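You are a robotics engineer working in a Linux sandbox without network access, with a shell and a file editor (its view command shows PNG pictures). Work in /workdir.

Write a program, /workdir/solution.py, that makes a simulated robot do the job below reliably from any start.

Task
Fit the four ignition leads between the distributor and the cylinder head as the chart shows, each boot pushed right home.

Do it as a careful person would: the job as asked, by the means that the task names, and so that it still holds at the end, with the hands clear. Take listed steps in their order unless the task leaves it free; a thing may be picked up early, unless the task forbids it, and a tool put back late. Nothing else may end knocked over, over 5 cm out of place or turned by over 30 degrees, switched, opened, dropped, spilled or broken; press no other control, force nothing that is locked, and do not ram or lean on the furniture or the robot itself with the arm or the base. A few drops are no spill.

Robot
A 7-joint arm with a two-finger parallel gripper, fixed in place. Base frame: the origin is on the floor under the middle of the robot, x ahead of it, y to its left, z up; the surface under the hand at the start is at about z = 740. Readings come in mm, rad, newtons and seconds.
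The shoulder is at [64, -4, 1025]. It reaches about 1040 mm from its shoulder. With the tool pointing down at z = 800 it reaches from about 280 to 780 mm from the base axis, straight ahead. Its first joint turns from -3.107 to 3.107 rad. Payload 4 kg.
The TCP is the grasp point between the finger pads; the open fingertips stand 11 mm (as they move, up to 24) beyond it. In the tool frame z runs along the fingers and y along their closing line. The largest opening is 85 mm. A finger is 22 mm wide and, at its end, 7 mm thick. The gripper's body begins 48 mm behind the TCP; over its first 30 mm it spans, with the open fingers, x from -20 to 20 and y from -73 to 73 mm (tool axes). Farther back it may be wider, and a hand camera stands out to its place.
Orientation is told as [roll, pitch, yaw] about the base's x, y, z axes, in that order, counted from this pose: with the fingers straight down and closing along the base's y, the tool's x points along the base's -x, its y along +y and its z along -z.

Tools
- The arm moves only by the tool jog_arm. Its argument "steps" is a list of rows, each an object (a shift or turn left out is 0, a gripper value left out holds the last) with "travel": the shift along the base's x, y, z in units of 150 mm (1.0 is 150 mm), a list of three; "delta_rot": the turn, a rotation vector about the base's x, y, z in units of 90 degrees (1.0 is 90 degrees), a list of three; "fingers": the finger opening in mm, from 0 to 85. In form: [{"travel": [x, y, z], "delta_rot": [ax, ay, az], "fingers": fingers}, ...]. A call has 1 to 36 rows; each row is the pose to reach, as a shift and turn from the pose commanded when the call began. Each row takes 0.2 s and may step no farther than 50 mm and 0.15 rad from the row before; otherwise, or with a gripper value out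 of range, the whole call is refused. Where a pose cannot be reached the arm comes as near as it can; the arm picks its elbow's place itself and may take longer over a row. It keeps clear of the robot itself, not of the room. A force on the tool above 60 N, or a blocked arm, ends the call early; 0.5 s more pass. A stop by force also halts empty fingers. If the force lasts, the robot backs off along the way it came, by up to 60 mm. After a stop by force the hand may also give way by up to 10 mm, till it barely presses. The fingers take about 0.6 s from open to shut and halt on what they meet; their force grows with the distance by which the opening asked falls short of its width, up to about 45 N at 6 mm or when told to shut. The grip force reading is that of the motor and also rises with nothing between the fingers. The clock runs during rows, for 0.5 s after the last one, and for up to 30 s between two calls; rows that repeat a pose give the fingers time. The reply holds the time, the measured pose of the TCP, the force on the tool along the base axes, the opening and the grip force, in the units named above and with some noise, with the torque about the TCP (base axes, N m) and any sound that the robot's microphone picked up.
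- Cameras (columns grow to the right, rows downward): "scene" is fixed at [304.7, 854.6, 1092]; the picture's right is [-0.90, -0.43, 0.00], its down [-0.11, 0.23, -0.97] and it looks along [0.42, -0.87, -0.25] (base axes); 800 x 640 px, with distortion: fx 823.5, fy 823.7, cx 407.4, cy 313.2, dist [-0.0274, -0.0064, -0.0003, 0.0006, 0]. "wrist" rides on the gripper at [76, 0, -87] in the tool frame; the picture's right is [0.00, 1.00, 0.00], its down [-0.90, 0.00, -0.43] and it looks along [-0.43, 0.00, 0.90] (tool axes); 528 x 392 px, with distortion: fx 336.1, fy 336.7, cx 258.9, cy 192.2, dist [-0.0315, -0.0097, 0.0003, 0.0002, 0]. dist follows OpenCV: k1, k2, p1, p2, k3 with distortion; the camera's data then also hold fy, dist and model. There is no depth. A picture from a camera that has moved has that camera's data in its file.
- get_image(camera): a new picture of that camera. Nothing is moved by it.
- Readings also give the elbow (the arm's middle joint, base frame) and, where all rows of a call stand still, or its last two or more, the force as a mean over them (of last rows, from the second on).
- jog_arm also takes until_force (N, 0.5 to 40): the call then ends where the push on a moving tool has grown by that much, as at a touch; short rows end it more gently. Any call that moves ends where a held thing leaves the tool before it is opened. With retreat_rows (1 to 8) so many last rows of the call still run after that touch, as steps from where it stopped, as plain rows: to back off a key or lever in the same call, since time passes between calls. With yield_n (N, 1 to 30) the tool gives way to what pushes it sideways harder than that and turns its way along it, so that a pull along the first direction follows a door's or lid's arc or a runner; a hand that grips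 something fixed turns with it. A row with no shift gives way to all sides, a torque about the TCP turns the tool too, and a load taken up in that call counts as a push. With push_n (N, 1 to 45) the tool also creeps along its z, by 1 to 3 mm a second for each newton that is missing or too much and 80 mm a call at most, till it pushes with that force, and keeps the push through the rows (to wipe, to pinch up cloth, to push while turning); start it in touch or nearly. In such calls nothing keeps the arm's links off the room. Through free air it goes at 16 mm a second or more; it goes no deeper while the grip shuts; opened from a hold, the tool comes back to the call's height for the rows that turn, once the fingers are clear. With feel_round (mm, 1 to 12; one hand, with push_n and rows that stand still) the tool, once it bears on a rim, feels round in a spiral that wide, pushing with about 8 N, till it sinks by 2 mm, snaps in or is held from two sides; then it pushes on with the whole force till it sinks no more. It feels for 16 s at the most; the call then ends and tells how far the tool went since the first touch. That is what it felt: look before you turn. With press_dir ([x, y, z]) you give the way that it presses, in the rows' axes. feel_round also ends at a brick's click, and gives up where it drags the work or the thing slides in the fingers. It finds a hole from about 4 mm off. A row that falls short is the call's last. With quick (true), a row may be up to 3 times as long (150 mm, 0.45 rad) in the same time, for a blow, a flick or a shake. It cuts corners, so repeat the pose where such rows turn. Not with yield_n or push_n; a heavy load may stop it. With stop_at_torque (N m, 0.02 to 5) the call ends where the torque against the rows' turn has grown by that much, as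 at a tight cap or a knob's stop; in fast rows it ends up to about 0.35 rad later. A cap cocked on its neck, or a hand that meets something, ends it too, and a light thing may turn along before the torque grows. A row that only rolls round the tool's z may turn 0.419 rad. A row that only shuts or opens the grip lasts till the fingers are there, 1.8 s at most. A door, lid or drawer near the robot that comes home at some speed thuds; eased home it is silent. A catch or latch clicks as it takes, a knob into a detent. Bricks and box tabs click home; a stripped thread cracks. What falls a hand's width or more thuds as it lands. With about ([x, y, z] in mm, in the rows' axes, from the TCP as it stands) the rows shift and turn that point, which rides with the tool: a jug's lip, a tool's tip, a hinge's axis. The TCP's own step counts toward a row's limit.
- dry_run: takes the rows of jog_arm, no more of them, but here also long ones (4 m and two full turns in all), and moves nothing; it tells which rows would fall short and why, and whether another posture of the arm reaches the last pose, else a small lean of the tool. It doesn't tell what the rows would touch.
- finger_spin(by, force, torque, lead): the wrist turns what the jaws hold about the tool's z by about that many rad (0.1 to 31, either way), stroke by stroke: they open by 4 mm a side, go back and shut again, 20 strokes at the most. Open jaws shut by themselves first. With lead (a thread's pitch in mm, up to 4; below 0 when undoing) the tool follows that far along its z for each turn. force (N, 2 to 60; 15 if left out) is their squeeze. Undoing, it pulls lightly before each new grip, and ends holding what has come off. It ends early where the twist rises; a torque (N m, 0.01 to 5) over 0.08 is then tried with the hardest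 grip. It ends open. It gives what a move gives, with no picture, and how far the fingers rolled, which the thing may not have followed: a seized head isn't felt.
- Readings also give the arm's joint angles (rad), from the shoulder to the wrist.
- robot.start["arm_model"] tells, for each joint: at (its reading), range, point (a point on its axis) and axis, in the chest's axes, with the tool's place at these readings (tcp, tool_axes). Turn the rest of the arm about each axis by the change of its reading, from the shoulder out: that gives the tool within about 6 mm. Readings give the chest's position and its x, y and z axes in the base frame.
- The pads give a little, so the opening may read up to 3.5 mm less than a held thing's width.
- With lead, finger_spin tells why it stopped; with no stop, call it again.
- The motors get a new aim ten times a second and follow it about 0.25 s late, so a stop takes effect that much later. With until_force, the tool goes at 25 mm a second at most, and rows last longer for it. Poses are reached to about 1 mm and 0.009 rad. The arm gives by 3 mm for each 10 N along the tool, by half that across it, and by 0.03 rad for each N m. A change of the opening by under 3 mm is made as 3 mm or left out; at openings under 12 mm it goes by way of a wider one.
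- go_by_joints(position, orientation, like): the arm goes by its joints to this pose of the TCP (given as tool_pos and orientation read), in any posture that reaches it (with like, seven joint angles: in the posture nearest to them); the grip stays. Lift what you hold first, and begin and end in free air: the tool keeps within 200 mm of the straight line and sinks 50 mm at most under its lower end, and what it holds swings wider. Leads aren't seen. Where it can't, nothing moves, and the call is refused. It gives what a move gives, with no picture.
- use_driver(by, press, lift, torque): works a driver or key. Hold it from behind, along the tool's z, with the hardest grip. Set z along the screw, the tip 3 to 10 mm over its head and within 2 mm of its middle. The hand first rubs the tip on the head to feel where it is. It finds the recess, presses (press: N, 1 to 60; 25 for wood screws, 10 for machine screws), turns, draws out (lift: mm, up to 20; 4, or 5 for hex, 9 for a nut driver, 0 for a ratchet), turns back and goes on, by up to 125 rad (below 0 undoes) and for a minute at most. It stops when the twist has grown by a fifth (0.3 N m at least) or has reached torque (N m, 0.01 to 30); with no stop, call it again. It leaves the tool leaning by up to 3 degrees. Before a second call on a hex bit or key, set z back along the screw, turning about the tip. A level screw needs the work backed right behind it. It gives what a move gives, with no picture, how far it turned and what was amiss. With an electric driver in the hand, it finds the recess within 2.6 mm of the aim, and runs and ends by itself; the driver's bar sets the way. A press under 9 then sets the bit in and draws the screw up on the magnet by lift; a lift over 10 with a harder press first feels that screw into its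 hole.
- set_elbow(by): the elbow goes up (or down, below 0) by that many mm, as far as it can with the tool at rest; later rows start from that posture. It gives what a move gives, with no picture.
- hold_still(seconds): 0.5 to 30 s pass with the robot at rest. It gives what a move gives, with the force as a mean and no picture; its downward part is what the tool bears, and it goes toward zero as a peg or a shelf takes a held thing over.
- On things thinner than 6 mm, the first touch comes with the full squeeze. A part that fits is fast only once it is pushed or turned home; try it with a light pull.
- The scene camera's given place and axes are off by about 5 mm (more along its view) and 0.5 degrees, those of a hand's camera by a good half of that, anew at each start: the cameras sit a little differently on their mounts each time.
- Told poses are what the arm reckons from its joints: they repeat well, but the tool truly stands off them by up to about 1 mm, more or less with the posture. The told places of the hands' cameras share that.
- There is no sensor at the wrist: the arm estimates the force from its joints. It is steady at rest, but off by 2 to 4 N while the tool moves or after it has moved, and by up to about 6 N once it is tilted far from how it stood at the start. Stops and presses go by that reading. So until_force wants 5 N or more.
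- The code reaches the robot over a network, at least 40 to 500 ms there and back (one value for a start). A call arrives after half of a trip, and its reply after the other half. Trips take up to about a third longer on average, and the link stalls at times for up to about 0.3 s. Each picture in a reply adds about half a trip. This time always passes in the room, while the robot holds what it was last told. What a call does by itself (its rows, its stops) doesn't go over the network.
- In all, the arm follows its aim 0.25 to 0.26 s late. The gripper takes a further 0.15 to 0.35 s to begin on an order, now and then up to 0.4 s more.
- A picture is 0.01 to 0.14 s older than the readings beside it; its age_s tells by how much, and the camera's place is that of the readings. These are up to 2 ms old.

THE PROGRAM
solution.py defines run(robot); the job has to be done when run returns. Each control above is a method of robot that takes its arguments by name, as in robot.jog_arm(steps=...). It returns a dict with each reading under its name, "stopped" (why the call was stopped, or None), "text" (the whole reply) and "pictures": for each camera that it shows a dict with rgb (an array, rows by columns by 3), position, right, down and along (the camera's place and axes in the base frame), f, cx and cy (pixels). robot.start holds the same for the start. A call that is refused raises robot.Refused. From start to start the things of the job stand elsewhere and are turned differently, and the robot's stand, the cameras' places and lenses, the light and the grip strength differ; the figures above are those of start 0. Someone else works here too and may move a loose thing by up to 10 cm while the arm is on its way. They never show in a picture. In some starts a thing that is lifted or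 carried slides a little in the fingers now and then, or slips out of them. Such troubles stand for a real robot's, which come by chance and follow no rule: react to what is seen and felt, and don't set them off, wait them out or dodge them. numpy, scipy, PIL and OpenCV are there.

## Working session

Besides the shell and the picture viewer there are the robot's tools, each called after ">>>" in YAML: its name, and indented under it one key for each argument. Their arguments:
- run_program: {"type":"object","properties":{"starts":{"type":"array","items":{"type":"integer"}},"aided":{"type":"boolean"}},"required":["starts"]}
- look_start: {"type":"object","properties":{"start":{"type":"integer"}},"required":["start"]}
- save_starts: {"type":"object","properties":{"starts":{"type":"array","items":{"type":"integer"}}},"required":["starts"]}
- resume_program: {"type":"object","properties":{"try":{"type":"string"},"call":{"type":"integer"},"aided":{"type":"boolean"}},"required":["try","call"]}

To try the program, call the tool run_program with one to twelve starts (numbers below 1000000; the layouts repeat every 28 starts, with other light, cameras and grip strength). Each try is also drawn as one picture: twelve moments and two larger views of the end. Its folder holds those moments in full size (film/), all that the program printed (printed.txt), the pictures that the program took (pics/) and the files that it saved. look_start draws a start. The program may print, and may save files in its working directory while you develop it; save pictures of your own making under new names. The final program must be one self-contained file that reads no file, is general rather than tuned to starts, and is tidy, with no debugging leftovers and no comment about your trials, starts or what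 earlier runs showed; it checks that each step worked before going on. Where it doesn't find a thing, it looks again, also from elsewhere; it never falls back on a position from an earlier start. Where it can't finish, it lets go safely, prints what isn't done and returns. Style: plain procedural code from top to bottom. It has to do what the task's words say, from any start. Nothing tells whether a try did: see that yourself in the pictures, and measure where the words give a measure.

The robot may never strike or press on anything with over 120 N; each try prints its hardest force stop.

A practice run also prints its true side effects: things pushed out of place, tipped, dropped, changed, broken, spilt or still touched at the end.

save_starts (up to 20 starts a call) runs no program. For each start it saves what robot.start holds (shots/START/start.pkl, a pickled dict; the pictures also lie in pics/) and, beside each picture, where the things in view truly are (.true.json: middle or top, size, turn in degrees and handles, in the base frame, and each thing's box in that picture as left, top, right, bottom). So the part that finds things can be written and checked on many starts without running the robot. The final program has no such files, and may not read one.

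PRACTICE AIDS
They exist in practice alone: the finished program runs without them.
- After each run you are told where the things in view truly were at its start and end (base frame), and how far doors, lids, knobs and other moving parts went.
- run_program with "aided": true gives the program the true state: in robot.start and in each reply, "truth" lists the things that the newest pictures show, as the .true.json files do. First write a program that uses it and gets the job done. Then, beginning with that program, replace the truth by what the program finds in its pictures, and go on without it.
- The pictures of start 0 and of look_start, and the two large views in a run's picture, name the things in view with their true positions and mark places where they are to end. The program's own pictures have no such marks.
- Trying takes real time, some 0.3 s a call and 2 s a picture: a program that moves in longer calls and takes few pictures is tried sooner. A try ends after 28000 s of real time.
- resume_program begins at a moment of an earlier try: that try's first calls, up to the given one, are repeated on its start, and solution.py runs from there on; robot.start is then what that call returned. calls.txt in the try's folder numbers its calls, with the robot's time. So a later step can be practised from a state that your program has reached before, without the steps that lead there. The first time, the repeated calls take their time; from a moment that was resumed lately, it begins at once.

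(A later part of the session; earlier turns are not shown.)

```bash
cd /workdir && ls && wc -l s/*.py && cat s/5job.py
```

```text
build.py
pics
runs
s
s_bak1
s_bak2
s_bak3
s_bak4
shots
solution.py
solution_final_v1.py
start0
sub.py
w
  125 s/0head.py
  487 s/1see.py
  189 s/2model.py
  140 s/3move.py
  322 s/4plan.py
  395 s/5job.py
 1658 total
# ---------------------------------------------------------------- looking round

def true_err(at, d):  #D
    T = [t for t in S.get('truth') or [] if 'boot' in t['name']]  #D
    if not T: return ''  #D
    c = at - 13 * d; t = min(T, key=lambda t: length(np.array(t['centre']) - c))  #D
    tilt = np.degrees(np.arccos(-d[2]))  #D
    return 'ERR %s tilt %.0f/%s yaw %.0f/%s' % (c - t['centre'], tilt, t.get('tilt'), (bearing(d) + 90) % 180, t.get('yaw'))  #D
#D
#D
def locate_engine(robot):
    """Finds the distributor and the head, then measures their sockets and the camera's mount from close by."""
    R = arm_poses(REST_POSTURE[None])[1][0]
    down = turned(turn_onto(R @ LENS_AXES[:, 2], -UP)) @ R
    for x, y in ((540, 0), (540, 150), (540, -150), (430, 0), (620, 0)):
        go_to(robot, solve_arm(REST_POSTURE[None], np.array([x, y, BENCH_Z + 320]), down, 20)[0][0])
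        views = [take_view(robot)]
        score, S['origin'], S['yaw'] = find_engine(views[0])
        log('engine', score, S['origin'], S['yaw'], posture_now())  #D
        if score > 0.55:
            for *eye, roll in ((70, -150, 220, 90), (-50, -60, 210, 130), (90, 0, 250, 0),
                               (-50, 60, 210, -130), (70, 150, 220, -90)):
                views.append(look(robot, on_bench(*eye), on_bench(70, 0, 60), (roll - 20, roll, roll + 20)))
            if calibrate([v for v in views if v], S['origin'], S['yaw']):
                return True
    return False


def read_chart(robot):
    """The chart as the scene camera shows it, or else the wrist camera from one of several places; or None."""
    chart = chart_in(as_view(robot.start['pictures']['scene']))
    for eye in ((0, 0, 420), (0, 150, 400), (0, -150, 400), (-40, 0, 380)):
        view = None if chart else look(robot, on_bench(*eye), on_bench(284, 0, 170), range(0, 360, 30))
        chart = chart or view and chart_in(view)
    return chart


def note_empty(name):
    S['plugged'].pop(name, None)
    S['home'].discard(name)


def survey(robot, side=0):
    """Notes the boots and cables on the whole bench, or on the engine and one side; tells whether it could look."""
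    zigzag = 20 - 85 * (-1) ** (np.arange(7) + len(S['misses']))
    stations = [(x, y) for x, y in zip(zigzag, np.linspace(-310, 310, 7)) if y * side > -150]
    if on_side(pose_now()[0]) > 0 if side == 0 else side < 0:
        stations.reverse()
    set_fingers(robot, WIDE)
    views = [look(robot, on_bench(x, y, 410), on_bench(45 + 0.2 * x, 0.9 * y)) for x, y in stations]
    views = [v for v in views if v]
    if len(views) < 2:
        return False
    t0 = time.process_time()  #D
    for name in SOCKETS:
        bare = bareness(views, name)
        if bare > 0.55:
            note_empty(name)
        elif bare < 0.42:
            S['plugged'].setdefault(name, 2.0)
    log('   heights', {name: standing_height(views, name) for name in S['home'] if standing_height(views, name) > 2})  #D
    S['home'] = {name for name in S['home'] if standing_height(views, name) < 3.5}
    S['boots'] = read_bench(views)
    log('survey', [v['n'] for v in views], '%.1fs' % (time.process_time() - t0), list(S['fill'].values()))  #D
    for i, b in enumerate(S['boots']): log('  ', i, b['socket'], b['at'] - S['origin'], b['d'], '%.2f' % b.get('score', 1), len(b['cable']), '%.2f' % b.get('link', -1), [j for j, o in enumerate(S['boots']) if o is b['mate']], true_err(b['at'], b['d']))  #D
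    return True


def measure_boot(robot, boot, near):
    """Looks at a boot closely from two sides and corrects its pose; gives the views, or None if it isn't there."""
    target = middle(boot)
    choices = []
    for slope in np.radians((35, 50, 65)):
        for about in range(0, 360, 30):
            back = np.cos(slope) * heading(about) + np.sin(slope) * UP
            if solid_gap(target + np.arange(25, 200, 8.0)[:, None] * back).min() > 12:
                Q, cost = eye_postures(target + 215 * back, target, near, range(0, 360, 30))
                if len(Q):
                    choices.append((Q[np.argmin(cost)], cost.min(), np.cross(back, boot['d'])))
    pairs = [(a, b) for a in choices for b in choices if a is not b]
    if not pairs:
        return None
    pair = min(pairs, key=lambda c: c[0][1] + 1.05 * c[1][1] - 8 * min(length(np.cross(c[0][2], c[1][2])), 0.8))
    views = [take_view(robot) for q, _, _ in pair if travel(robot, q)]
    if boot['socket']:
        guesses = S['sockets'][boot['socket']] + np.outer(np.arange(0, PIN, 2), UP)
        boot['at'] = max(guesses, key=lambda at: sum(outline_match(v, at, -UP) for v in views))
    at, d = fit_boot(views, boot['at'], boot['d'], (6.0, 0.3))
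    score = boot_score(views, at[None], d[None])[0]  #D
    log('measure', [v['n'] for v in views], 'q %.2f' % length(np.cross(pair[0][2], pair[1][2])), at - boot['at'], d - boot['d'], '%.2f' % score, at, d, true_err(at, d))  #D
    if len(views) < 2 or min(outline_match(v, at, d) for v in views) < 0.3:
        return None
    boot['at'], boot['d'] = at, d
    return views


# ---------------------------------------------------------------- handling a lead

def close_on(robot, plan, pose):
    """Feels its way to the gripping pose, down to the bench if that is near, and shuts the fingers there."""
    hold = plan['hold']
    gap = (pose[0] + hand_model(plan['width'])[0] @ pose[1].T)[:, 2].min() - BENCH_Z
    deep = backed(pose, hold, 0, -gap - 0.8) if -2 < gap < 2.5 else pose
    if move(robot, [backed(pose, hold, 3)], step=5, until_force=8) and move(robot, [deep] * 2):
        log('at', pose_now()[0] - pose[0], force_now())  #D
        set_fingers(robot, 0)
        log('shut', S['reply']['grip_width'], S['reply']['gripper_force'], pose_now()[0] - pose[0], force_now())  #D


def approach(robot, plan):
    """Brings the open fingers to just short of the planned grip; tells whether they arrived."""
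    set_fingers(robot, plan['width'])
    stops = [backed(plan['pose'], plan['hold'], distance) for distance in (45, 22)]
    return travel(robot, plan['posture']) and move(robot, stops, step=15)


def holding():
    return SHUT - 3 < S['reply']['grip_width'] < SHUT + 2.5


def pick(robot, plan, views):
    """Grips the planned boot after a last look at it; gives its place in the hand, or None."""
    boot, hold = plan['boot'], plan['hold']
    view = take_view(robot)
    at, d = fit_boot(views + [view], boot['at'], boot['d'], (3.0, 0.1), (2.5, 1.5))
    log('pre', view['n'], at - boot['at'], d - boot['d'], true_err(at, d))  #D
    if outline_match(view, at, d) > 0.35:
        close_on(robot, plan, hold_pose(hold, at, d, plan['pose'][1] @ hold['out']))
    p, R = pose_now()
    return dict(hold, at=(at - p) @ R * (1, 0, 1), d=unit(d @ R * (1, 0, 1))) if holding() else None


def carry(robot, way):
    """Takes what is held along a way, but stops where its cable pulls; tells whether it arrived."""
    return move(robot, way, step=16, turn=0.1, until_force=12)


def rise(robot):
    travel(robot, raised(posture_now(), max(BENCH_Z + 270 - pose_now()[0][2], 10)))


def let_go(robot, hold, width=AJAR):
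    """Opens the fingers and lifts the hand off, sidestepping if a cable catches it; gives a view of what it left."""
    pose = pose_now()
    set_fingers(robot, width)
    move(robot, [backed(pose, hold, 25)], step=8)
    view = take_view(robot)
    p, R = backed(pose, hold, 45)
    move(robot, [(p, R)], step=15)
    for aside in np.outer((0, 50, -50, 90, -90), R[:, 1]):
        way = between([(p, R), (p + aside, R), (p + aside + 70 * UP, R)], 15, 1)
        if aside.any() and hand_room(*stacked(way), width).min() < 0:
            continue
        if move(robot, way, until_force=8):
            break
        robot.get_image(camera='scene'); S['calls'] += 1  #D
        move(robot, [(p, R)], step=15)
    rise(robot)
    return view


def put_back(robot, plan):
    """Retraces the planned way with whatever is still held, and lets go where it was picked."""
    rows = between([backed(plan['pose'], plan['hold'], 0, 3)] * 2 + plan['way'], 16, 0.1)
    (p, R), (here, axes) = stacked(rows), pose_now()
    nearest = np.argmin(length(p - here) + 100 * length(turn_of(R @ axes.T)))
    if S['reply']['grip_width'] > 2:
        move(robot, rows[nearest::-1])
    if S['reply']['grip_width'] > 2:
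        let_go(robot, plan['hold'], plan['width'])
    else:
        rise(robot)


def shift_lead(robot, boots):
    """Lays a loose lead out beside the engine, where its boots are easy to take."""
    plan = plan_shift(boots)
    S['misses'].append(plan and plan['pose'])
    if not plan or not approach(robot, plan):
        return rise(robot)
    take_view(robot)  #D
    close_on(robot, plan, plan['pose'])
    if not 2 < S['reply']['grip_width'] < SHUT + 2.5:
        let_go(robot, plan['hold'], plan['width'])
    elif carry(robot, plan['way']):
        let_go(robot, plan['hold'])
    else:
        put_back(robot, plan)


# ---------------------------------------------------------------- pushing a boot home

def seen_in_hand(robot, hold):
    """The held boot's shoulder and direction in the tool frame; its tilt shows only from the cable's side."""
    view = take_view(robot)
    p, R = pose_now()
    doubt = (3.0, 0.3 if hold['kind'][1] else 0.03)
    at, d = fit_boot([view], p + R @ hold['at'], R @ hold['d'], doubt, (5.0, 3.0, 2.5, 1.5, 1.5))
    log('hand', view['n'], (at - p) @ R - hold['at'], d @ R - hold['d'], S['reply']['grip_width'], true_err(p + R @ hold['at'], R @ hold['d']))  #D
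    return (at - p) @ R, d @ R


def after_sliding(robot, hold):
    """The hold, corrected by how far the boot is seen to have slid in the fingers."""
    at, d = seen_in_hand(robot, hold)
    if length(at - hold['seen'][0]) < 1 and length(d - hold['seen'][1]) < 0.035:
        return hold
    return dict(hold, at=hold['at'] + at - hold['seen'][0], d=unit(hold['d'] + d - hold['seen'][1]), seen=(at, d))


def shoulder_height(hold, name):
    p, R = pose_now()
    return (p + R @ hold['at'] - S['sockets'][name])[2]


def ease_off(robot, rest):
    """Takes the load off the held boot."""
    for _ in range(6):
        push = force_now() - rest
        if length(push) < 4:
            break
        nudge(robot, np.clip(push * (0.2, 0.2, 0.4), -10, 10))


def wiggle(robot):
    """Rocks the held boot once round, so that its pin doesn't bind."""
    circle = [1.3 * heading(angle) for angle in range(0, 361, 45)] + [np.zeros(3)] * 2
    jog(robot, [{'travel': (shift / 150).tolist()} for shift in circle])


def press(robot, hold, name, rest):
    """Pushes the boot straight down, giving way sideways; tells whether it went 'home', met the 'rim' or 'stuck'."""
    snaps, outcome = S['snaps'], 'stuck'
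    push = shift = np.zeros(3)
    for _ in range(30):
        shift = np.r_[0.2 * push[:2] + 0.5 * shift[:2], -3.0] if push[2] > 2 else -3.0 * UP
        stopped = nudge(robot, shift)['stopped']
        push, height = force_now() - rest, shoulder_height(hold, name)
        log('   push', shift, push, 'sh', pose_now()[0] + pose_now()[1] @ hold['at'] - S['sockets'][name], S['reply']['grip_width'])  #D
        if push[2] > 18 and height > 9.5:
            outcome = 'rim'
        elif push[2] > 30 and S['snaps'] == snaps:
            wiggle(robot)
            log('   push wiggled', force_now() - rest, 'sh', pose_now()[0] + pose_now()[1] @ hold['at'] - S['sockets'][name])  #D
        if outcome == 'rim' or S['snaps'] > snaps or push[2] > 49 or height < -6 or stopped:
            break
    if S['snaps'] > snaps:
        nudge(robot, -np.clip(0.75 * (42 - push[2]), 1, 7) * UP)
        log('   push last', force_now() - rest, shoulder_height(hold, name))  #D
        wiggle(robot)
        log('   push final', force_now() - rest, shoulder_height(hold, name))  #D
    ease_off(robot, rest)
    log('press', name, 'home' if S['snaps'] > snaps else outcome, force_now() - rest)  #D
    return 'home' if S['snaps'] > snaps else outcome


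def pull_out(robot, hold, name):
    """Draws the held boot straight up out of its socket."""
    for _ in range(8):
        if shoulder_height(hold, name) > PIN or nudge(robot, 7 * UP)['stopped']:
            break
    note_empty(name)


def tipped(hold, degrees):
    """The hold with the boot turned between the pads, its pin toward the hand."""
    swing = turned(np.radians(degrees) * unit(np.cross(hold['d'], hold['out'])))
    return dict(hold, at=hold['at'] + BODY / 2 * (swing @ hold['d'] - hold['d']), d=swing @ hold['d'])


def plug_in(robot, hold, name):
    """Sets the held boot over its socket and presses it in, trying round the spot if it meets the rim."""
    socket, lean = S['sockets'][name], unit(pose_now()[1] @ hold['out'] * (1, 1, 0))
    for tilt, aside in ((0, 0), (4.5, 0), (-4.5, 0), (9, 0), (0, 2), (0, -2), (14, 0), (-9, 0), (-14, 0)):
        hold = after_sliding(robot, hold)
        guess = tipped(hold, tilt)
        hover = hold_pose(guess, socket + aside * np.cross(UP, lean) + HOVER * UP, -UP, lean)
        if not (move(robot, [hover] * 2, step=6) and holding()):
            break
        nudge(robot, -3 * UP)
        rest = force_now()
        outcome = press(robot, guess, name, rest)
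        if outcome == 'stuck' and holding():
            fresh = make_hold(*hold['kind'][:2], 9.0)
            set_fingers(robot, NARROW)
            move(robot, [hold_pose(fresh, socket + 5 * UP, -UP, lean)] * 2, step=6)
            set_fingers(robot, 0)
            outcome = press(robot, fresh, name, rest) if holding() else 'stuck'
        if outcome != 'rim':
            return outcome
        move(robot, [hover] * 2, step=6)
    return 'rim'


# ---------------------------------------------------------------- the job

def boots_for(name):
    """The boots that may go into a socket: the one that stands in it, its lead's free end, or else any loose lead's."""
    root = S['partner'][name]
    if name in S['plugged']:
        boots = [b for b in S['boots'] if b['socket'] == name]
    else:
        boots = [b for b in S['boots'] if not b['socket']]
    return [b for b in boots if (b['mate'] and b['mate']['socket']) == (root if root in S['plugged'] else None)]


def seat_boot(robot, plan, hold, name):
    """Takes the held boot to its socket unless it stands there already, pushes it home and notes how it sits."""
    hold['seen'] = seen_in_hand(robot, hold)
    if name in S['plugged'] and name not in S['home'] and len(S['misses']) % 3:
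        outcome = press(robot, hold, name, np.zeros(3))
    else:
        if name in S['plugged']:
            pull_out(robot, hold, name)
        arrived = carry(robot, plan['way'])
        robot.get_image(camera='scene'); S['calls'] += 1  #D
        if S['reply']['grip_width'] < 2:
            S['misses'].pop()
        outcome = plug_in(robot, hold, name) if arrived and holding() else 'rim'
    if outcome == 'rim':
        return put_back(robot, plan)
    height = standing_height([let_go(robot, hold)], name)
    log('seated', name, outcome, height)  #D
    robot.get_image(camera='scene'); S['calls'] += 1  #D
    S['plugged'][name] = max(height, 0)
    if height < (4.5 if outcome == 'home' else 1.5):
        S['plugged'][name] = 0
        S['home'].add(name)
        S['misses'].clear()


def fit_end(robot, name):
    """One try to fit a boot in a socket; a loose lead that lies awkwardly is only laid out for the next try."""
    boots = boots_for(name)
    loose = not {name, S['partner'][name]} & set(S['plugged'])
    limit = min(6 + 4 * len(S['misses']), 16) if loose else 14
    plan = plan_fit(boots, name, limit)
    if loose and not plan:
        return shift_lead(robot, boots)
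    miss = plan and plan['pose']
    views = plan and measure_boot(robot, plan['boot'], plan['posture'])
    plan = views and plan_fit([plan['boot']], name, limit + 3)
    S['misses'].append(plan['pose'] if plan else miss)
    if not plan or not approach(robot, plan):
        return rise(robot)
    hold = pick(robot, plan, views)
    if not hold:
        return let_go(robot, plan['hold'], plan['width'])
    stops = S['stops']
    seat_boot(robot, plan, hold, name)
    if S['stops'] > stops:
        # A tug on the cable can lift its boots, so both have to be pressed again.
        S['home'] -= {name, S['partner'][name]}


def fit_lead(robot, letter):
    """Fits the lead from a distributor socket to its cylinder, one end after the other, in up to ten tries."""
    ends = (letter, S['partner'][letter])
    S['misses'].clear()
    for _ in range(10):
        if S['home'].issuperset(ends):
            break
        if not survey(robot, free_side(letter) if letter in S['plugged'] and not S['misses'] else 0):
            continue
        name, other = sorted(ends, key=lambda end: (end in S['home'], end in S['plugged']))
        if len(S['misses']) % 4 == 3 and other in S['plugged'] and name not in S['plugged']:
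            # The free end can't be had: the fitted end is taken out, so that the lead is laid anew.
            name = other
        log('=====', name, len(S['misses']))  #D
        fit_end(robot, name)


def run(robot):
    S.update(reply=robot.start, arm=read_arm(robot.start), mount=np.zeros(6), hands={}, snaps=0, stops=0,
             boots=[], plugged={}, home=set(), misses=[])
    if not locate_engine(robot):
        print('Not done: the distributor and the cylinder head were not found; no lead is fitted.')
        return
    chart = read_chart(robot)
    if not chart:
        print('Not done: the chart could not be read; no lead is fitted.')
        return
    S['partner'] = {**chart, **{digit: letter for letter, digit in chart.items()}}
    for _ in range(3):
        for letter in sorted(chart, key=chart.get):
            fit_lead(robot, letter)
        survey(robot)
        if len(S['home']) == len(SOCKETS):
            break
    travel(robot, REST_POSTURE)
    for letter, digit in sorted(chart.items()):
        if S['home'] >= {letter, digit}:
            print(f'Lead {letter}-{digit} is fitted.')
        else:
            print(f'Not done: lead {letter}-{digit} is not home at both ends.')
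```

```bash
cd /workdir && cat s/4plan.py
```

```text
# ---------------------------------------------------------------- planning a grip and its way to a socket

def make_hold(slant, flipped, bite):
    """A boot in the tool frame, `slant` degrees off the fingers, whose corners reach `bite` past its axis.

    The hand leans off the boot toward `out`. The camera is on the pin's side, or on the cable's if `flipped`.
    """
    s, c = np.sin(np.radians(slant)), np.cos(np.radians(slant))
    mirror = np.array([-1 if flipped else 1, 1, 1])
    d, out = np.array([s, 0, c]) * mirror, np.array([c, 0, -s]) * mirror
    return {'at': (11 * s + 24 * c + 3.5) * d + (bite - 11 * c - 24 * s) * out, 'd': d, 'out': out,
            'back': unit(out - UP), 'kind': (slant, flipped, bite)}


def carrying(hold, at, R):
    """The pose with the tool's axes R that has the held boot at `at`."""
    return at - R @ hold['at'], R


def hold_pose(hold, at, d, out):
    """The tool's pose that puts the held boot at `at`, pointing along `d`, with the hand leaning toward `out`."""
    def axes(d, out):
        side = unit(np.cross(d, out))
        return np.stack([d, side, np.cross(d, side)], 1)
    return carrying(hold, at, axes(d, out) @ axes(hold['d'], hold['out']).T)


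def backed(pose, hold, distance, lift=0.0):
    """The pose with the fingers drawn off the boot."""
    return pose[0] + distance * pose[1] @ hold['back'] + lift * UP, pose[1]


def stance_costs(poses, hold, width, balls):
    """For poses at a boot: the cost of what the open hand meets there and on its way off; infinite if barred."""
    p, R = stacked(poses)
    cost = np.where(within_reach(p, R), 0.0, np.inf)
    for distance, lift, weight in ((0, 0, 1.0), (15, 0, 0.4), (30, 0, 0.3), (45, 0, 0.3), (45, 35, 0.3), (45, 70, 0.3)):
        ok = np.isfinite(cost)
        if ok.any():
            there = backed((p[ok], R[ok]), hold, distance, lift)
            cost[ok] += np.where(hand_room(*there, width) > 0, weight * touch_cost(*there, width, balls), np.inf)
    return cost


def own_cable_costs(poses, hold, width, cable):
    """For poses at a boot: the cost of meeting its cable there or, which would shift the boot, on the way in."""
    balls = np.column_stack([cable, np.tile((2.0, 0.3), (len(cable), 1))])
    return sum(weight * touch_cost(*backed(stacked(poses), hold, distance), width, balls, jaws=False)
               for distance, weight in ((0, 1), (15, 2), (30, 3), (45, 2)))


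def grips_on(boot, kinds, bites, balls):
    """The ways to grip a boot, each with its cost; `kinds` lists (slant, flipped, cost) and `bites` (bite, cost)."""
    at, d = boot['at'], boot['d']
    top = unit(UP - d[2] * d + 1e-6 * across(d)[0])
    grips = []
    for slant, flipped, dislike in kinds:
        for bite, shallow in bites:
            hold = make_hold(slant, flipped, bite)
            poses = [hold_pose(hold, at, d, turned(d * np.radians(roll)) @ top) for roll in range(-180, 180, 20)]
            for width, narrow in ((AJAR, 0.0), (NARROW, 0.8)):
                costs = stance_costs(poses, hold, width, balls) + own_cable_costs(poses, hold, width, boot['cable'])
                grips += [{'boot': boot, 'hold': hold, 'pose': pose, 'width': width,
                           'cost': cost + dislike + shallow + narrow + repeat_cost(pose)}
                          for pose, cost in zip(poses, costs) if np.isfinite(cost)]
                poses = [pose for pose, cost in zip(poses, costs) if cost > 0.8]
                if not poses:
                    break
    return grips


def repeat_cost(pose):
    """The cost of gripping where, and as, a grip has just failed."""
    return sum(1.5 + 1.5 * (length(turn_of(R @ pose[1].T)) < 0.3)
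               for p, R in filter(None, S['misses']) if length(p - pose[0]) < 30)


def righting(grip):
    """The turn that points the gripped boot down, and the bearing toward which the hand then leans."""
    swing = turn_onto(grip['boot']['d'], -UP)
    return swing, bearing(turned(swing) @ grip['pose'][1] @ grip['hold']['out'])


def curl(boot):
    """The side toward which a loose boot's cable bows out; shorter than 1 where that isn't clear."""
    side = across(boot['d'])[0]
    return side * np.clip((boot['cable'] - boot['at']).mean(0) @ side / 16, -1, 1)


def hang_doubt(boot):
    """How unsure it is, from 0 to 1, which way the lead will hang from this boot."""
    return 0.7 if boot['socket'] else 1 - length(curl(boot))


def droop_bearing(grip):
    """The bearing toward which the cable will hang once the boot is righted: off the hand, toward its own curl."""
    boot = grip['boot']
    if boot['socket']:
        return bearing(boot['cable'][-1] - boot['at'])
    return bearing(turned(righting(grip)[0]) @ (0.8 * curl(boot) - 0.6 * UP))


def free_side(name):
    """The side (1 is left) where a socket's lead rests between its two fittings; leads go in from left to right."""
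    return 1 if '1' in (name, S['partner'][name]) else -1


def landing_spots(name, balls):
    """Places on the bench, beside the engine, for the free end of the lead in a socket, and their costs."""
    angles = np.arange(55, 121, 5)
    spots = S['sockets'][name] + 205 * np.array([heading(S['yaw'] + free_side(name) * angle) for angle in angles])
    spots[:, 2] = BENCH_Z
    room = length(spots[:, None, :2] - balls[:, :2]).min(1, initial=99)
    walls = np.min([solid_gap(spots + 35 * heading(a) + 10 * UP) for a in range(0, 360, 45)], 0) < 9
    return spots, ((angles - 80) / 40) ** 2 + 1.5 * ramp(room, 45, 10) + 3 * walls


def first_end_options(grip, name, lean, landing):
    """For a lead that is loose at both ends: (cost, turn about the vertical, where to be as the free end lands)."""
    about = wrap(lean - grip['lean'])
    droop = grip['droop'] + about
    spots, costs = landing
    costs = costs + (wrap(bearing(spots - S['sockets'][name]) - droop) / 45) ** 2
    if grip['boot']['socket']:
        # A lead that is laid anew has to come to lie differently.
        costs = costs + 2 * ramp(abs(about), 40, 15)
    best = np.argmin(costs)
    margin = 90 * hang_doubt(grip['boot']) * heading(S['yaw'] + 90 * free_side(name))
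    return [(costs[best] + abs(turn) / 600, turn, spots[best] + margin - 152 * heading(droop))
            for turn in (about, about - 360 * np.sign(about)) if abs(turn) < 290]


def lifting_stops(boot, side):
    """The places through which a boot rises till its lead hangs free; higher to cross the engine to `side`."""
    over = (boot['at'] + boot['cable'].mean(0)) / 2
    top = np.r_[over[:2], BENCH_Z + (300 if on_side(over) * side > 0 else 420)]
    return boot['at'] + 30 * UP, boot['at'] + 90 * UP + 0.3 * (over - boot['at']), top


def first_end_way(grip, name, about, out):
    """Lifts the lead clear, turns it, and comes down so that its free end trails away from the socket."""
    hold, R, socket = grip['hold'], grip['pose'][1], S['sockets'][name]
    swing = righting(grip)[0]
    steep = min(np.linspace(0, 1, 11), key=lambda share: (turned(share * swing) @ R)[2, 2])
    lift = lifting_stops(grip['boot'], free_side(name))
    stops = [(at, share, 0) for at, share in zip(lift, (0, 0, steep))] + [(np.r_[out[:2], lift[-1][2]], steep, about)]
    stops += [(np.r_[out[:2], BENCH_Z + height], 1, about) for height in (270, 125)]
    stops += [(socket + height * UP, 1, about) for height in (45, HOVER)]
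    way = [carrying(hold, at, spin(turn) @ turned(share * swing) @ R) for at, share, turn in stops]
    return way[:2] + [drawn_in(*pose) for pose in way[2:5]] + way[5:]


def second_end_options(grip, name, lean):
    """For a lead that is fitted at one end: (cost, turn about the vertical, swing about the fitted end).

    The hand leans away from the fitted end all the way, so that the cable can't ride over a finger's knuckle.
    """
    root = grip['boot']['mate']['at']
    start, end = bearing(grip['boot']['at'] - root), bearing(S['sockets'][name] - root)
    before, after, sweep = wrap(grip['lean'] - start), wrap(lean - end), wrap(end - start)
    twist = after - before - sweep
    cost = (before / 70) ** 2 + (twist / 300) ** 2 + ramp(abs(after), 55, 100) + 6 * ramp(abs(after), 100, 130)
    across_leads = ramp(sweep * free_side(name), 20, 50) * any(map(is_fitted, S['boots']))
    return [(cost + 12 * across_leads, sweep + after - before, sweep)]


def second_end_way(grip, name, about, sweep, height, radius, beyond):
    """Swings the boot round the lead's fitted end, at a height and radius, to above its socket."""
    boot, hold, R = grip['boot'], grip['hold'], grip['pose'][1]
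    root, socket, swing = boot['mate']['at'], S['sockets'][name], righting(grip)[0]
    marks = (0, 0.3, 0.75, 1)
    radii = (length((boot['at'] - root)[:2]), radius, radius, length((socket - root)[:2]))
    heights = (boot['at'][2] + 20, socket[2] + height, socket[2] + height, socket[2] + 35)
    bearings = bearing(boot['at'] - root) + np.array([0, 0.1 * sweep, sweep + np.sign(sweep) * beyond, sweep])
    way = []
    for s in (0, 0.15, 0.3, 0.41, 0.52, 0.64, 0.75, 0.88, 1):
        at = root + np.interp(s, marks, radii) * heading(np.interp(s, marks, bearings))
        at[2] = np.interp(s, marks, heights)
        A = spin(about * ramp(s, 0.1, 0.8)) @ turned(swing * ramp(s, 0, 0.9)) @ R
        way.append(carrying(hold, at, A))
    return way + [carrying(hold, socket + HOVER * UP, A)]


def carry_cost(grip, way, balls):
    """The cost of what the hand and its boot meet along a way; infinite if it is solid or the cable too short."""
    hold, mate = grip['hold'], grip['boot']['mate']
    p, R = stacked(between(way, 12, 0.15))
    boot = p[:, None] + (hold['at'] + np.arange(10, -41, -10)[:, None] * hold['d']) @ R.transpose(0, 2, 1)
    taut = 0
    if mate is not None and mate['socket']:
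        chord = boot[:, -1] - tail(mate)
        bends = np.arccos(np.clip([unit(chord) @ UP, (unit(chord) * (R @ hold['d'])).sum(1)], -1, 1))
        needed = length(chord) + 20 * (bends - np.sin(bends)).sum(0)
        if needed.max() > max(CABLE - 15, needed[0] + 3):
            return np.inf
        taut = ramp(needed[len(needed) // 4:].max(), CABLE - 50, CABLE - 15)
    if solid_gap(boot[:-3]).min() < 10 or hand_room(p[::2], R[::2], SHUT).min() < 3:
        return np.inf
    gap = length(boot[:, :, None] - balls[:, :3]).min(1) - balls[:, 3]
    return taut + 0.3 * (touch_cost(p, R, SHUT, balls).sum() + (ramp(gap, 18, 6) @ balls[:, 4]).sum())


def best_way(grip, name, about, swing, balls):
    """The cheapest way for a gripped boot to above a socket, and its cost."""
    mate = grip['boot']['mate']
    if mate is None or not mate['socket']:
        way = first_end_way(grip, name, about, swing)
        return way, carry_cost(grip, way, balls)
    best = (None, np.inf)
    # Low ways come first: they push a fitted cable aside, where a high one may come down inside its loop.
    for extra, *shape in ((0, 45, 150, 0), (0.1, 35, 155, 0), (0.2, 45, 130, 0), (0.5, 70, 130, 0), (1.2, 100, 130, 0),
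                          (1.5, 125, 130, 0), (3, 125, 100, 15), (3, 150, 100, 15), (3, 170, 75, 25)):
        if best[1] > extra + 0.1:
            way = second_end_way(grip, name, about, swing, *shape)
            cost = carry_cost(grip, way, balls) + extra
            if cost < best[1]:
                best = (way, cost)
    return best


def pinned_cost(boot):
    """The cost of lifting a lead that has another lying over it."""
    above = clutter(S['boots'], both_ends(boot))[:, None, :3] - boot['cable']
    return 2.0 * ((length(above[..., :2]) < 5) & (above[..., 2] > 1)).any()


def lifting_cost(boot, name):
    """The cost of lifting a lead by this boot: it may be pinned, have to cross the engine, or hang unforeseeably."""
    return pinned_cost(boot) + 1.5 * (on_side(boot['at']) * free_side(name) < 0) + 2 * hang_doubt(boot)


def plan_fit(boots, name, limit):
    """The cheapest plan (grip, way, starting posture) to take one of the boots to a socket; None if over `limit`."""
    kinds = [(25, False, 0.1), (35, False, 0.0), (45, False, 0.0), (55, False, 0.3), (65, False, 0.6),
             (75, True, 0.5), (90, True, 1.0)]
    leans = np.arange(0, 360, 15) + S['yaw']
    options = []
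    for boot in boots:
        second = boot['mate'] is not None and boot['mate']['socket']
        balls = clutter(S['boots'], [boot] if second else both_ends(boot))
        awkward = 0 if second else lifting_cost(boot, name)
        landing, at_socket = landing_spots(name, balls), {}
        for grip in grips_on(boot, kinds, ((11.0, 0.0), (5.8, 0.4), (4.5, 1.5)), clutter(S['boots'], [boot])):
            hold = grip['hold']
            grip.update(lean=righting(grip)[1], droop=droop_bearing(grip))
            if hold['kind'] not in at_socket:
                poses = [hold_pose(hold, S['sockets'][name], -UP, heading(lean)) for lean in leans]
                at_socket[hold['kind']] = stance_costs(poses, hold, AJAR, balls)
            for lean, cost in zip(leans, at_socket[hold['kind']] + grip['cost'] + awkward):
                if cost < limit:
                    turns = (second_end_options(grip, name, lean) if second
                             else first_end_options(grip, name, lean, landing))
                    options += [(cost + more, about, swing, grip, balls) for more, about, swing in turns]
    options.sort(key=lambda option: option[0])
    plan, tried = None, {}
    for cost, about, swing, grip, balls in options:
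        if cost > limit or sum(tried.values()) > (40 if plan else 250):
            break
        if tried.get(id(grip), 0) >= 8:
            continue
        tried[id(grip)] = tried.get(id(grip), 0) + 1
        way, meeting = best_way(grip, name, about, swing, balls)
        if cost + meeting > limit:
            continue
        hold, home = grip['hold'], (way[-1][0] - HOVER * UP, way[-1][1])
        before, after = (backed(pose, hold, 45, 35) for pose in (grip['pose'], home))
        posture, strain = way_cost([before, grip['pose']] + way + [home, after])
        if cost + meeting + strain < limit:
            plan = dict(grip, way=way, posture=posture, cost=cost + meeting + strain)
            plan['info'] = 'kind %s w %d grip %.2f static %.2f carry %.2f strain %.2f about %.0f swing %s lean %.0f' % (hold['kind'], grip['width'], grip['cost'], cost, meeting, strain, about, np.round(swing), (righting(grip)[1] + about) % 360)  #D
            limit = plan['cost'] - 0.15
    log('plan', name, len(options), sum(tried.values()), plan and (plan['info'], plan['boot']['at'], plan['posture']))  #D
    return plan


def laying_way(grip, strip, ahead):
    """Lifts a loose lead clear and lays it along the bench at `strip`, the gripped end ahead (1) or behind (-1)."""
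    boot, hold, R = grip['boot'], grip['hold'], grip['pose'][1]
    A = spin(S['yaw'] + 90 - 90 * ahead - bearing(boot['d'])) @ R
    stops = ((200, 300), (200, 235), (30, 70), (0, 12 + 30 * abs(boot['d'][2])))
    way = [carrying(hold, at, R) for at in lifting_stops(boot, strip)]
    way += [carrying(hold, on_bench(75 + ahead * (150 - back) * grip['endward'], strip, z), A) for back, z in stops]
    return way[:2] + [drawn_in(*pose) for pose in way[2:5]] + way[5:]


def plan_shift(boots):
    """The cheapest plan to take a loose lead by a boot or its cable and lay it out beside the engine; or None."""
    kinds = [(slant, flipped, 0.0) for slant in (70, 90) for flipped in (False, True)]
    options = []
    for boot in boots:
        line = np.concatenate([boot['at'] - np.outer(np.arange(0, BOOT, 5), boot['d']), boot['cable']])
        line[:, 2] = np.where(np.abs(line[:, 2] - BENCH_Z) < 6, BENCH_Z + 3, line[:, 2])
        balls = clutter(S['boots'], both_ends(boot))
        strips = {}
        for strip in (-310, -240, 240, 310):
            spots = np.linspace(on_bench(-90, strip), on_bench(240, strip), 12)
            room = length(spots[:, None, :2] - balls[:, :2]).min(initial=99)
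            strips[strip] = 3 * ramp(room, 60, 15) + abs(strip - on_side(boot['at'])) / 200 + pinned_cost(boot)
        for i in [3] + list(range(12, min(len(line) - 2, 34), 4)):
            d = unit(line[i - 2] - line[i + 2])
            bites = ((11.0, 0.0), (5.8, 0.3)) if i == 3 else ((8.0, 0.6), (2.0, 1.2))
            for grip in grips_on(dict(boot, at=line[i] + 14.5 * d, d=d), kinds, bites, balls):
                grip['endward'] = 1 - i / 36
                for ahead in (1, -1):
                    turn = abs(wrap(S['yaw'] + 90 - 90 * ahead - bearing(d)))
                    options += [(grip['cost'] + i / 20 + turn / 120 + cost, strip, ahead, grip, balls)
                                for strip, cost in strips.items()]
    options.sort(key=lambda option: option[0])
    plan, limit = None, 25
    for cost, strip, ahead, grip, balls in options[:150]:
        if cost < limit:
            way = laying_way(grip, strip, ahead)
            cost += carry_cost(grip, way, balls)
        if cost < limit:
            posture, strain = way_cost([backed(grip['pose'], grip['hold'], 45, 35), grip['pose']] + way)
            if cost + strain < limit:
                plan, limit = dict(grip, way=way, posture=posture), cost + strain - 0.3
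                plan['info'] = (grip['hold']['kind'], grip['endward'], grip['cost'], cost, strain, strip, ahead)  #D
    log('shift plan', len(options), plan and (plan['info'], plan['boot']['at'], plan['posture']))  #D
    return plan
```

```bash
cd /workdir && cat s/0head.py s/3move.py
```

```text
"""Fits four ignition leads between a distributor and a cylinder head, as the chart shows.

Lengths are in mm. A boot is known by its shoulder `at` and the direction `d` of its pin.
A pose is a pair: the place of the TCP and the tool's axes as the columns of a matrix.
"""
import cv2
import numpy as np
from scipy.optimize import least_squares, linear_sum_assignment
from scipy.spatial import ConvexHull
from scipy.spatial.transform import Rotation
import pickle, time  #D
np.set_printoptions(precision=2, suppress=True, linewidth=200)  #D

UP = np.array([0.0, 0.0, 1.0])
BENCH_Z = 740.0

# The robot.
FINGERS_DOWN = np.diag([-1.0, 1.0, -1.0])
LENS_AT = np.array([76.0, 0.0, -87.0])
LENS_AXES = np.array([[0.0, -0.903, -0.43], [1.0, 0.0, 0.0], [0.0, -0.43, 0.903]])
REST_POSTURE = np.array([0.0, -0.15, 0.0, 1.35, 0.0, 1.3, 0.0])
WIDE, AJAR, NARROW, SHUT = 85.0, 28.0, 21.0, 15.0
HOVER = 21.0

# A lead: its pin, the straight part of its boot, the whole boot, and the cable between the boots.
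PIN, BODY, BOOT, CABLE = 14.0, 28.0, 40.0, 250.0

# The engine parts and what stands round them, from the bench under the distributor's middle.
SOCKETS = {'A': (28, 28, 56.4), 'B': (28, -28, 56.4), 'C': (-28, -28, 56.4), 'D': (-28, 28, 56.4),
           '1': (129, 102, 62.4), '2': (129, 34, 62.4), '3': (129, -34, 62.4), '4': (129, -102, 62.4)}
BLOCKS = np.array([((-143, -1500, -80), (400, 1500, 0)), ((-50, -79, -9), (50, 79, 8)),
                   ((78, -160, -9), (174, 160, 8)), ((86, -131, 0), (166, 131, 62)),
                   ((72, -116, 0), (90, 116, 48)), ((284, -215, 0), (400, 215, 440)),
                   ((300, -1500, 0), (400, 1500, 260))], np.float32)
POSTS = [(0, 0, 55, 56)] + [(x, side * y, 9, 16) for x, y in ((-37, 66), (37, 66), (90, 147), (162, 147))
                            for side in (-1, 1)]

# The layers of a classified picture.
RUBBER, BRASS, BLUE, SHOWN = range(4)

# What is known at present: the last reply, the arm's model, the engine's place, the boots.
S = {}


def log(*a):  #D
    with open('log.txt', 'a') as f:  #D
        print('%3d %6.1f' % (S.get('calls', 0), S['reply']['clock']), *a, file=f)  #D
#D
#D
# ---------------------------------------------------------------- geometry

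def unit(v):
    return v / np.linalg.norm(v, axis=-1, keepdims=True)


def length(v):
    return np.linalg.norm(v, axis=-1)


def ramp(v, zero, one):
    return np.clip((v - zero) / (one - zero), 0, 1)


def wrap(degrees):
    return (degrees + 180) % 360 - 180


def bearing(v):
    return np.degrees(np.arctan2(v[..., 1], v[..., 0]))


def spin(degrees):
    c, s = np.cos(np.radians(degrees)), np.sin(np.radians(degrees))
    return np.array([[c, -s, 0], [s, c, 0], [0, 0, 1]])


def heading(degrees):
    return spin(degrees)[:, 0]


def turned(vector):
    return Rotation.from_rotvec(vector).as_matrix()


def turn_of(R):
    return Rotation.from_matrix(R).as_rotvec()


def turn_onto(a, b):
    """The shortest turn that takes direction a to direction b, as a rotation vector."""
    axis = np.cross(a, b)
    return axis / (length(axis) + 1e-12) * np.arctan2(length(axis), a @ b)


def across(d):
    """Two unit vectors square to the direction(s) d."""
    a = unit(np.cross(d, np.where(np.abs(d[..., 2:]) < 0.9, UP, [1.0, 0, 0])))
    return a, np.cross(d, a)


def on_bench(x, y, z=0.0):
    """A place told from the distributor's foot, in the base frame."""
    return S['origin'] + spin(S['yaw']) @ (x, y, z)


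def on_side(point):
    """How far a point is to the left of the distributor."""
    return (point - S['origin']) @ heading(S['yaw'] + 90)


def between(poses, step, turn):
    """The way through the poses, without the first, cut into steps no longer than `step` and `turn`."""
    rows = []
    for (pa, Ra), (pb, Rb) in zip(poses, poses[1:]):
        swing = turn_of(Rb @ Ra.T)
        n = int(max(1, np.ceil(length(pb - pa) / step), np.ceil(length(swing) / turn)))
        share = np.arange(1, n + 1)[:, None] / n
        rows += zip(pa + (pb - pa) * share, turned(swing * share) @ Ra)
    return rows


def stacked(poses):
    return np.array([p for p, _ in poses]), np.array([R for _, R in poses])


# ---------------------------------------------------------------- moving

def pose_now():
    turn = Rotation.from_euler('xyz', S['reply']['orientation']).as_matrix()
    return np.array(S['reply']['tool_pos'], float), turn @ FINGERS_DOWN


def posture_now():
    return np.array(S['reply']['joint angles'], float)


def force_now():
    return np.array(S['reply']['ft_force'], float)


def jog(robot, steps, **options):
    S['reply'] = robot.jog_arm(steps=steps, **options)
    S['snaps'] += 'snap' in (S['reply'].get('heard') or '')
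    S['stops'] += bool(S['reply']['stopped'])
    S['calls'] = S.get('calls', 0) + 1  #D
    if S['reply']['stopped'] or S['reply'].get('heard'): log('   jog:', S['reply']['stopped'], S['reply'].get('heard'), force_now())  #D
    return S['reply']


def set_fingers(robot, width):
    if abs(S['reply']['grip_width'] - width) > 3:
        jog(robot, [{'fingers': float(width)}])


def move(robot, poses, step=30.0, turn=0.13, **options):
    """Takes the tool through the poses; tells whether it arrived."""
    p0, R0 = pose_now()
    rows = between([(p0, R0)] + list(poses), step, turn)
    for first in range(0, len(rows), 36):
        part = rows[first:first + 36]
        steps = [{'travel': ((p - p0) / 150).tolist(), 'delta_rot': (turn_of(R @ R0.T) / (np.pi / 2)).tolist()}
                 for p, R in part]
        if jog(robot, steps, **options)['stopped']:
            return False
        p0, R0 = part[-1]
    p, R = pose_now()
    if length(p - p0) > 2 or length(turn_of(R @ R0.T)) > 0.03: log('   short', p - p0, turn_of(R @ R0.T), posture_now())  #D
    return length(p - p0) < 4 and length(turn_of(R @ R0.T)) < 0.05


def nudge(robot, shift):
    """Shifts the pose that the arm aims at, wherever the tool is held back; gives the reply."""
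    rows = int(np.ceil(length(shift) / 8 + 0.01))
    return jog(robot, [{'travel': (shift * min(k / rows, 1) / 150).tolist()} for k in range(1, rows + 2)])


def raised(q, height):
    """The posture with the hand lifted by `height` and drawn in a little."""
    p, R, _, _ = arm_poses(q[None])
    return solve_arm(q[None], p + height * (UP - 0.4 * heading(bearing(p[0]))), R, 6)[0][0]


def route_cost(route, width, balls):
    """The cost of what the hand would come near, going by the joints through the postures; infinite if it strikes."""
    Q = np.concatenate([np.linspace(a, b, int(np.abs(b - a).max() / 0.06) + 2) for a, b in zip(route, route[1:])])
    p, R, _, _ = arm_poses(Q)
    room, touch = hand_room(p, R, width), touch_cost(p, R, width, balls + (0, 0, 0, 10, 0))
    wanted = min(25, room[0] - 1, room[-1] - 1)
    if room.min() < min(8, wanted - 2):
        return np.inf
    return max(0, wanted - room.min()) + max(0, touch.max() - max(touch[0], touch[-1]))


def go_to(robot, q):
    """Goes to a posture by the joints, or else takes the tool along the same way; tells whether it arrived."""
    p, R, _, _ = arm_poses(np.linspace(posture_now(), q, 7)[1:])
    angles = Rotation.from_matrix(R[-1] @ FINGERS_DOWN).as_euler('xyz')
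    try:
        S['reply'] = robot.go_by_joints(position=p[-1].tolist(), orientation=angles.tolist(), like=q.tolist())
        S['calls'] = S.get('calls', 0) + 1  #D
    except robot.Refused:
        log('   refused', posture_now(), q)  #D
        return move(robot, zip(p, R))
    if np.abs(posture_now() - q).max() > 0.1 or S['reply']['stopped']: log('   gbj off', posture_now(), q, S['reply']['stopped'])  #D
    return not S['reply']['stopped']


def best_route(start, goal):
    """The postures through which the empty hand meets least; None if it would strike something."""
    routes = [[start, goal]] + [[start, raised(start, h), raised(goal, h), goal] for h in (60, 140)]
    upright = [np.r_[q[0] / 2, 0.0, q[2] / 2, 0.9, q[4:]] for q in (start, (start + goal) / 2, goal)]
    for through in ([REST_POSTURE], upright[1:2], upright[::2]):
        routes += [[start] + through + [goal], routes[2][:2] + through + routes[2][2:]]
    width = WIDE if S['reply']['grip_width'] > AJAR + 5 else AJAR
    balls, costs = clutter(S['boots']), []
    for route in routes:
        costs.append(route_cost(route, width, balls))
        if costs[-1] == 0:
            break
    if len(costs) > 1: log('   routes', np.array(costs))  #D
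    return routes[np.argmin(costs)] if np.isfinite(costs).any() else None


def travel(robot, goal):
    """Takes the empty hand to a posture, clear of everything; tells whether it arrived."""
    route = best_route(posture_now(), goal)
    return bool(route) and all(go_to(robot, q) for a, b in zip(route, route[1:]) for q in leg_stops(a, b))


def leg_stops(a, b):
    """Postures from a to b, so close together that the tool goes nearly straight between them."""
    p = arm_poses(np.linspace(a, b, 9))[0]
    if length(p - np.linspace(p[0], p[-1], 9)).max() < 120 and p[:, 2].min() > min(p[0, 2], p[-1, 2]) - 35:
        return [b]
    return leg_stops(a, (a + b) / 2) + leg_stops((a + b) / 2, b)


def eye_postures(eye, target, near, rolls):
    """Postures that look from `eye` at `target`, the camera rolled by some of `rolls`, and their costs."""
    along = unit(target - eye)
    right = unit(np.cross(along, heading(S['yaw']) + 0.5 * UP))
    camera = np.stack([right, np.cross(along, right), along], 1)
    R = Rotation.from_matrix([camera @ spin(roll) @ LENS_AXES.T for roll in rolls]).as_matrix()
    p = eye - R @ LENS_AT
    balls = clutter(S['boots']) + (0, 0, 0, 12, 0)
    free = within_reach(p, R) & (hand_room(p, R, WIDE) > 15) & (touch_cost(p, R, WIDE, balls) == 0)
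    if not free.any():
        return np.zeros((0, 7)), np.zeros(0)
    seeds = np.repeat([near, REST_POSTURE], free.sum(), 0)
    Q, arrived = solve_arm(seeds, np.tile(p[free], (2, 1)), np.tile(R[free], (2, 1, 1)), 20)
    cost = posture_cost(Q) + 0.4 * length(Q - near) + 0.2 * length(Q - REST_POSTURE)
    return Q[arrived], cost[arrived]


def look(robot, eye, target, rolls=(-30, -15, 0, 15, 30)):
    """A view of `target` from `eye`, or from as near there as the arm gets; None if it can't."""
    for share in (0, 0.1, 0.2, 0.3, 0.45):
        Q, cost = eye_postures(eye + share * (np.array([430, 0, BENCH_Z + 400]) - eye), target, posture_now(), rolls)
        if len(Q) and travel(robot, Q[np.argmin(cost)]):
            if share: log('   eye drawn in', share)  #D
            return take_view(robot)
    log('   no view', eye, target)  #D
    return None
```

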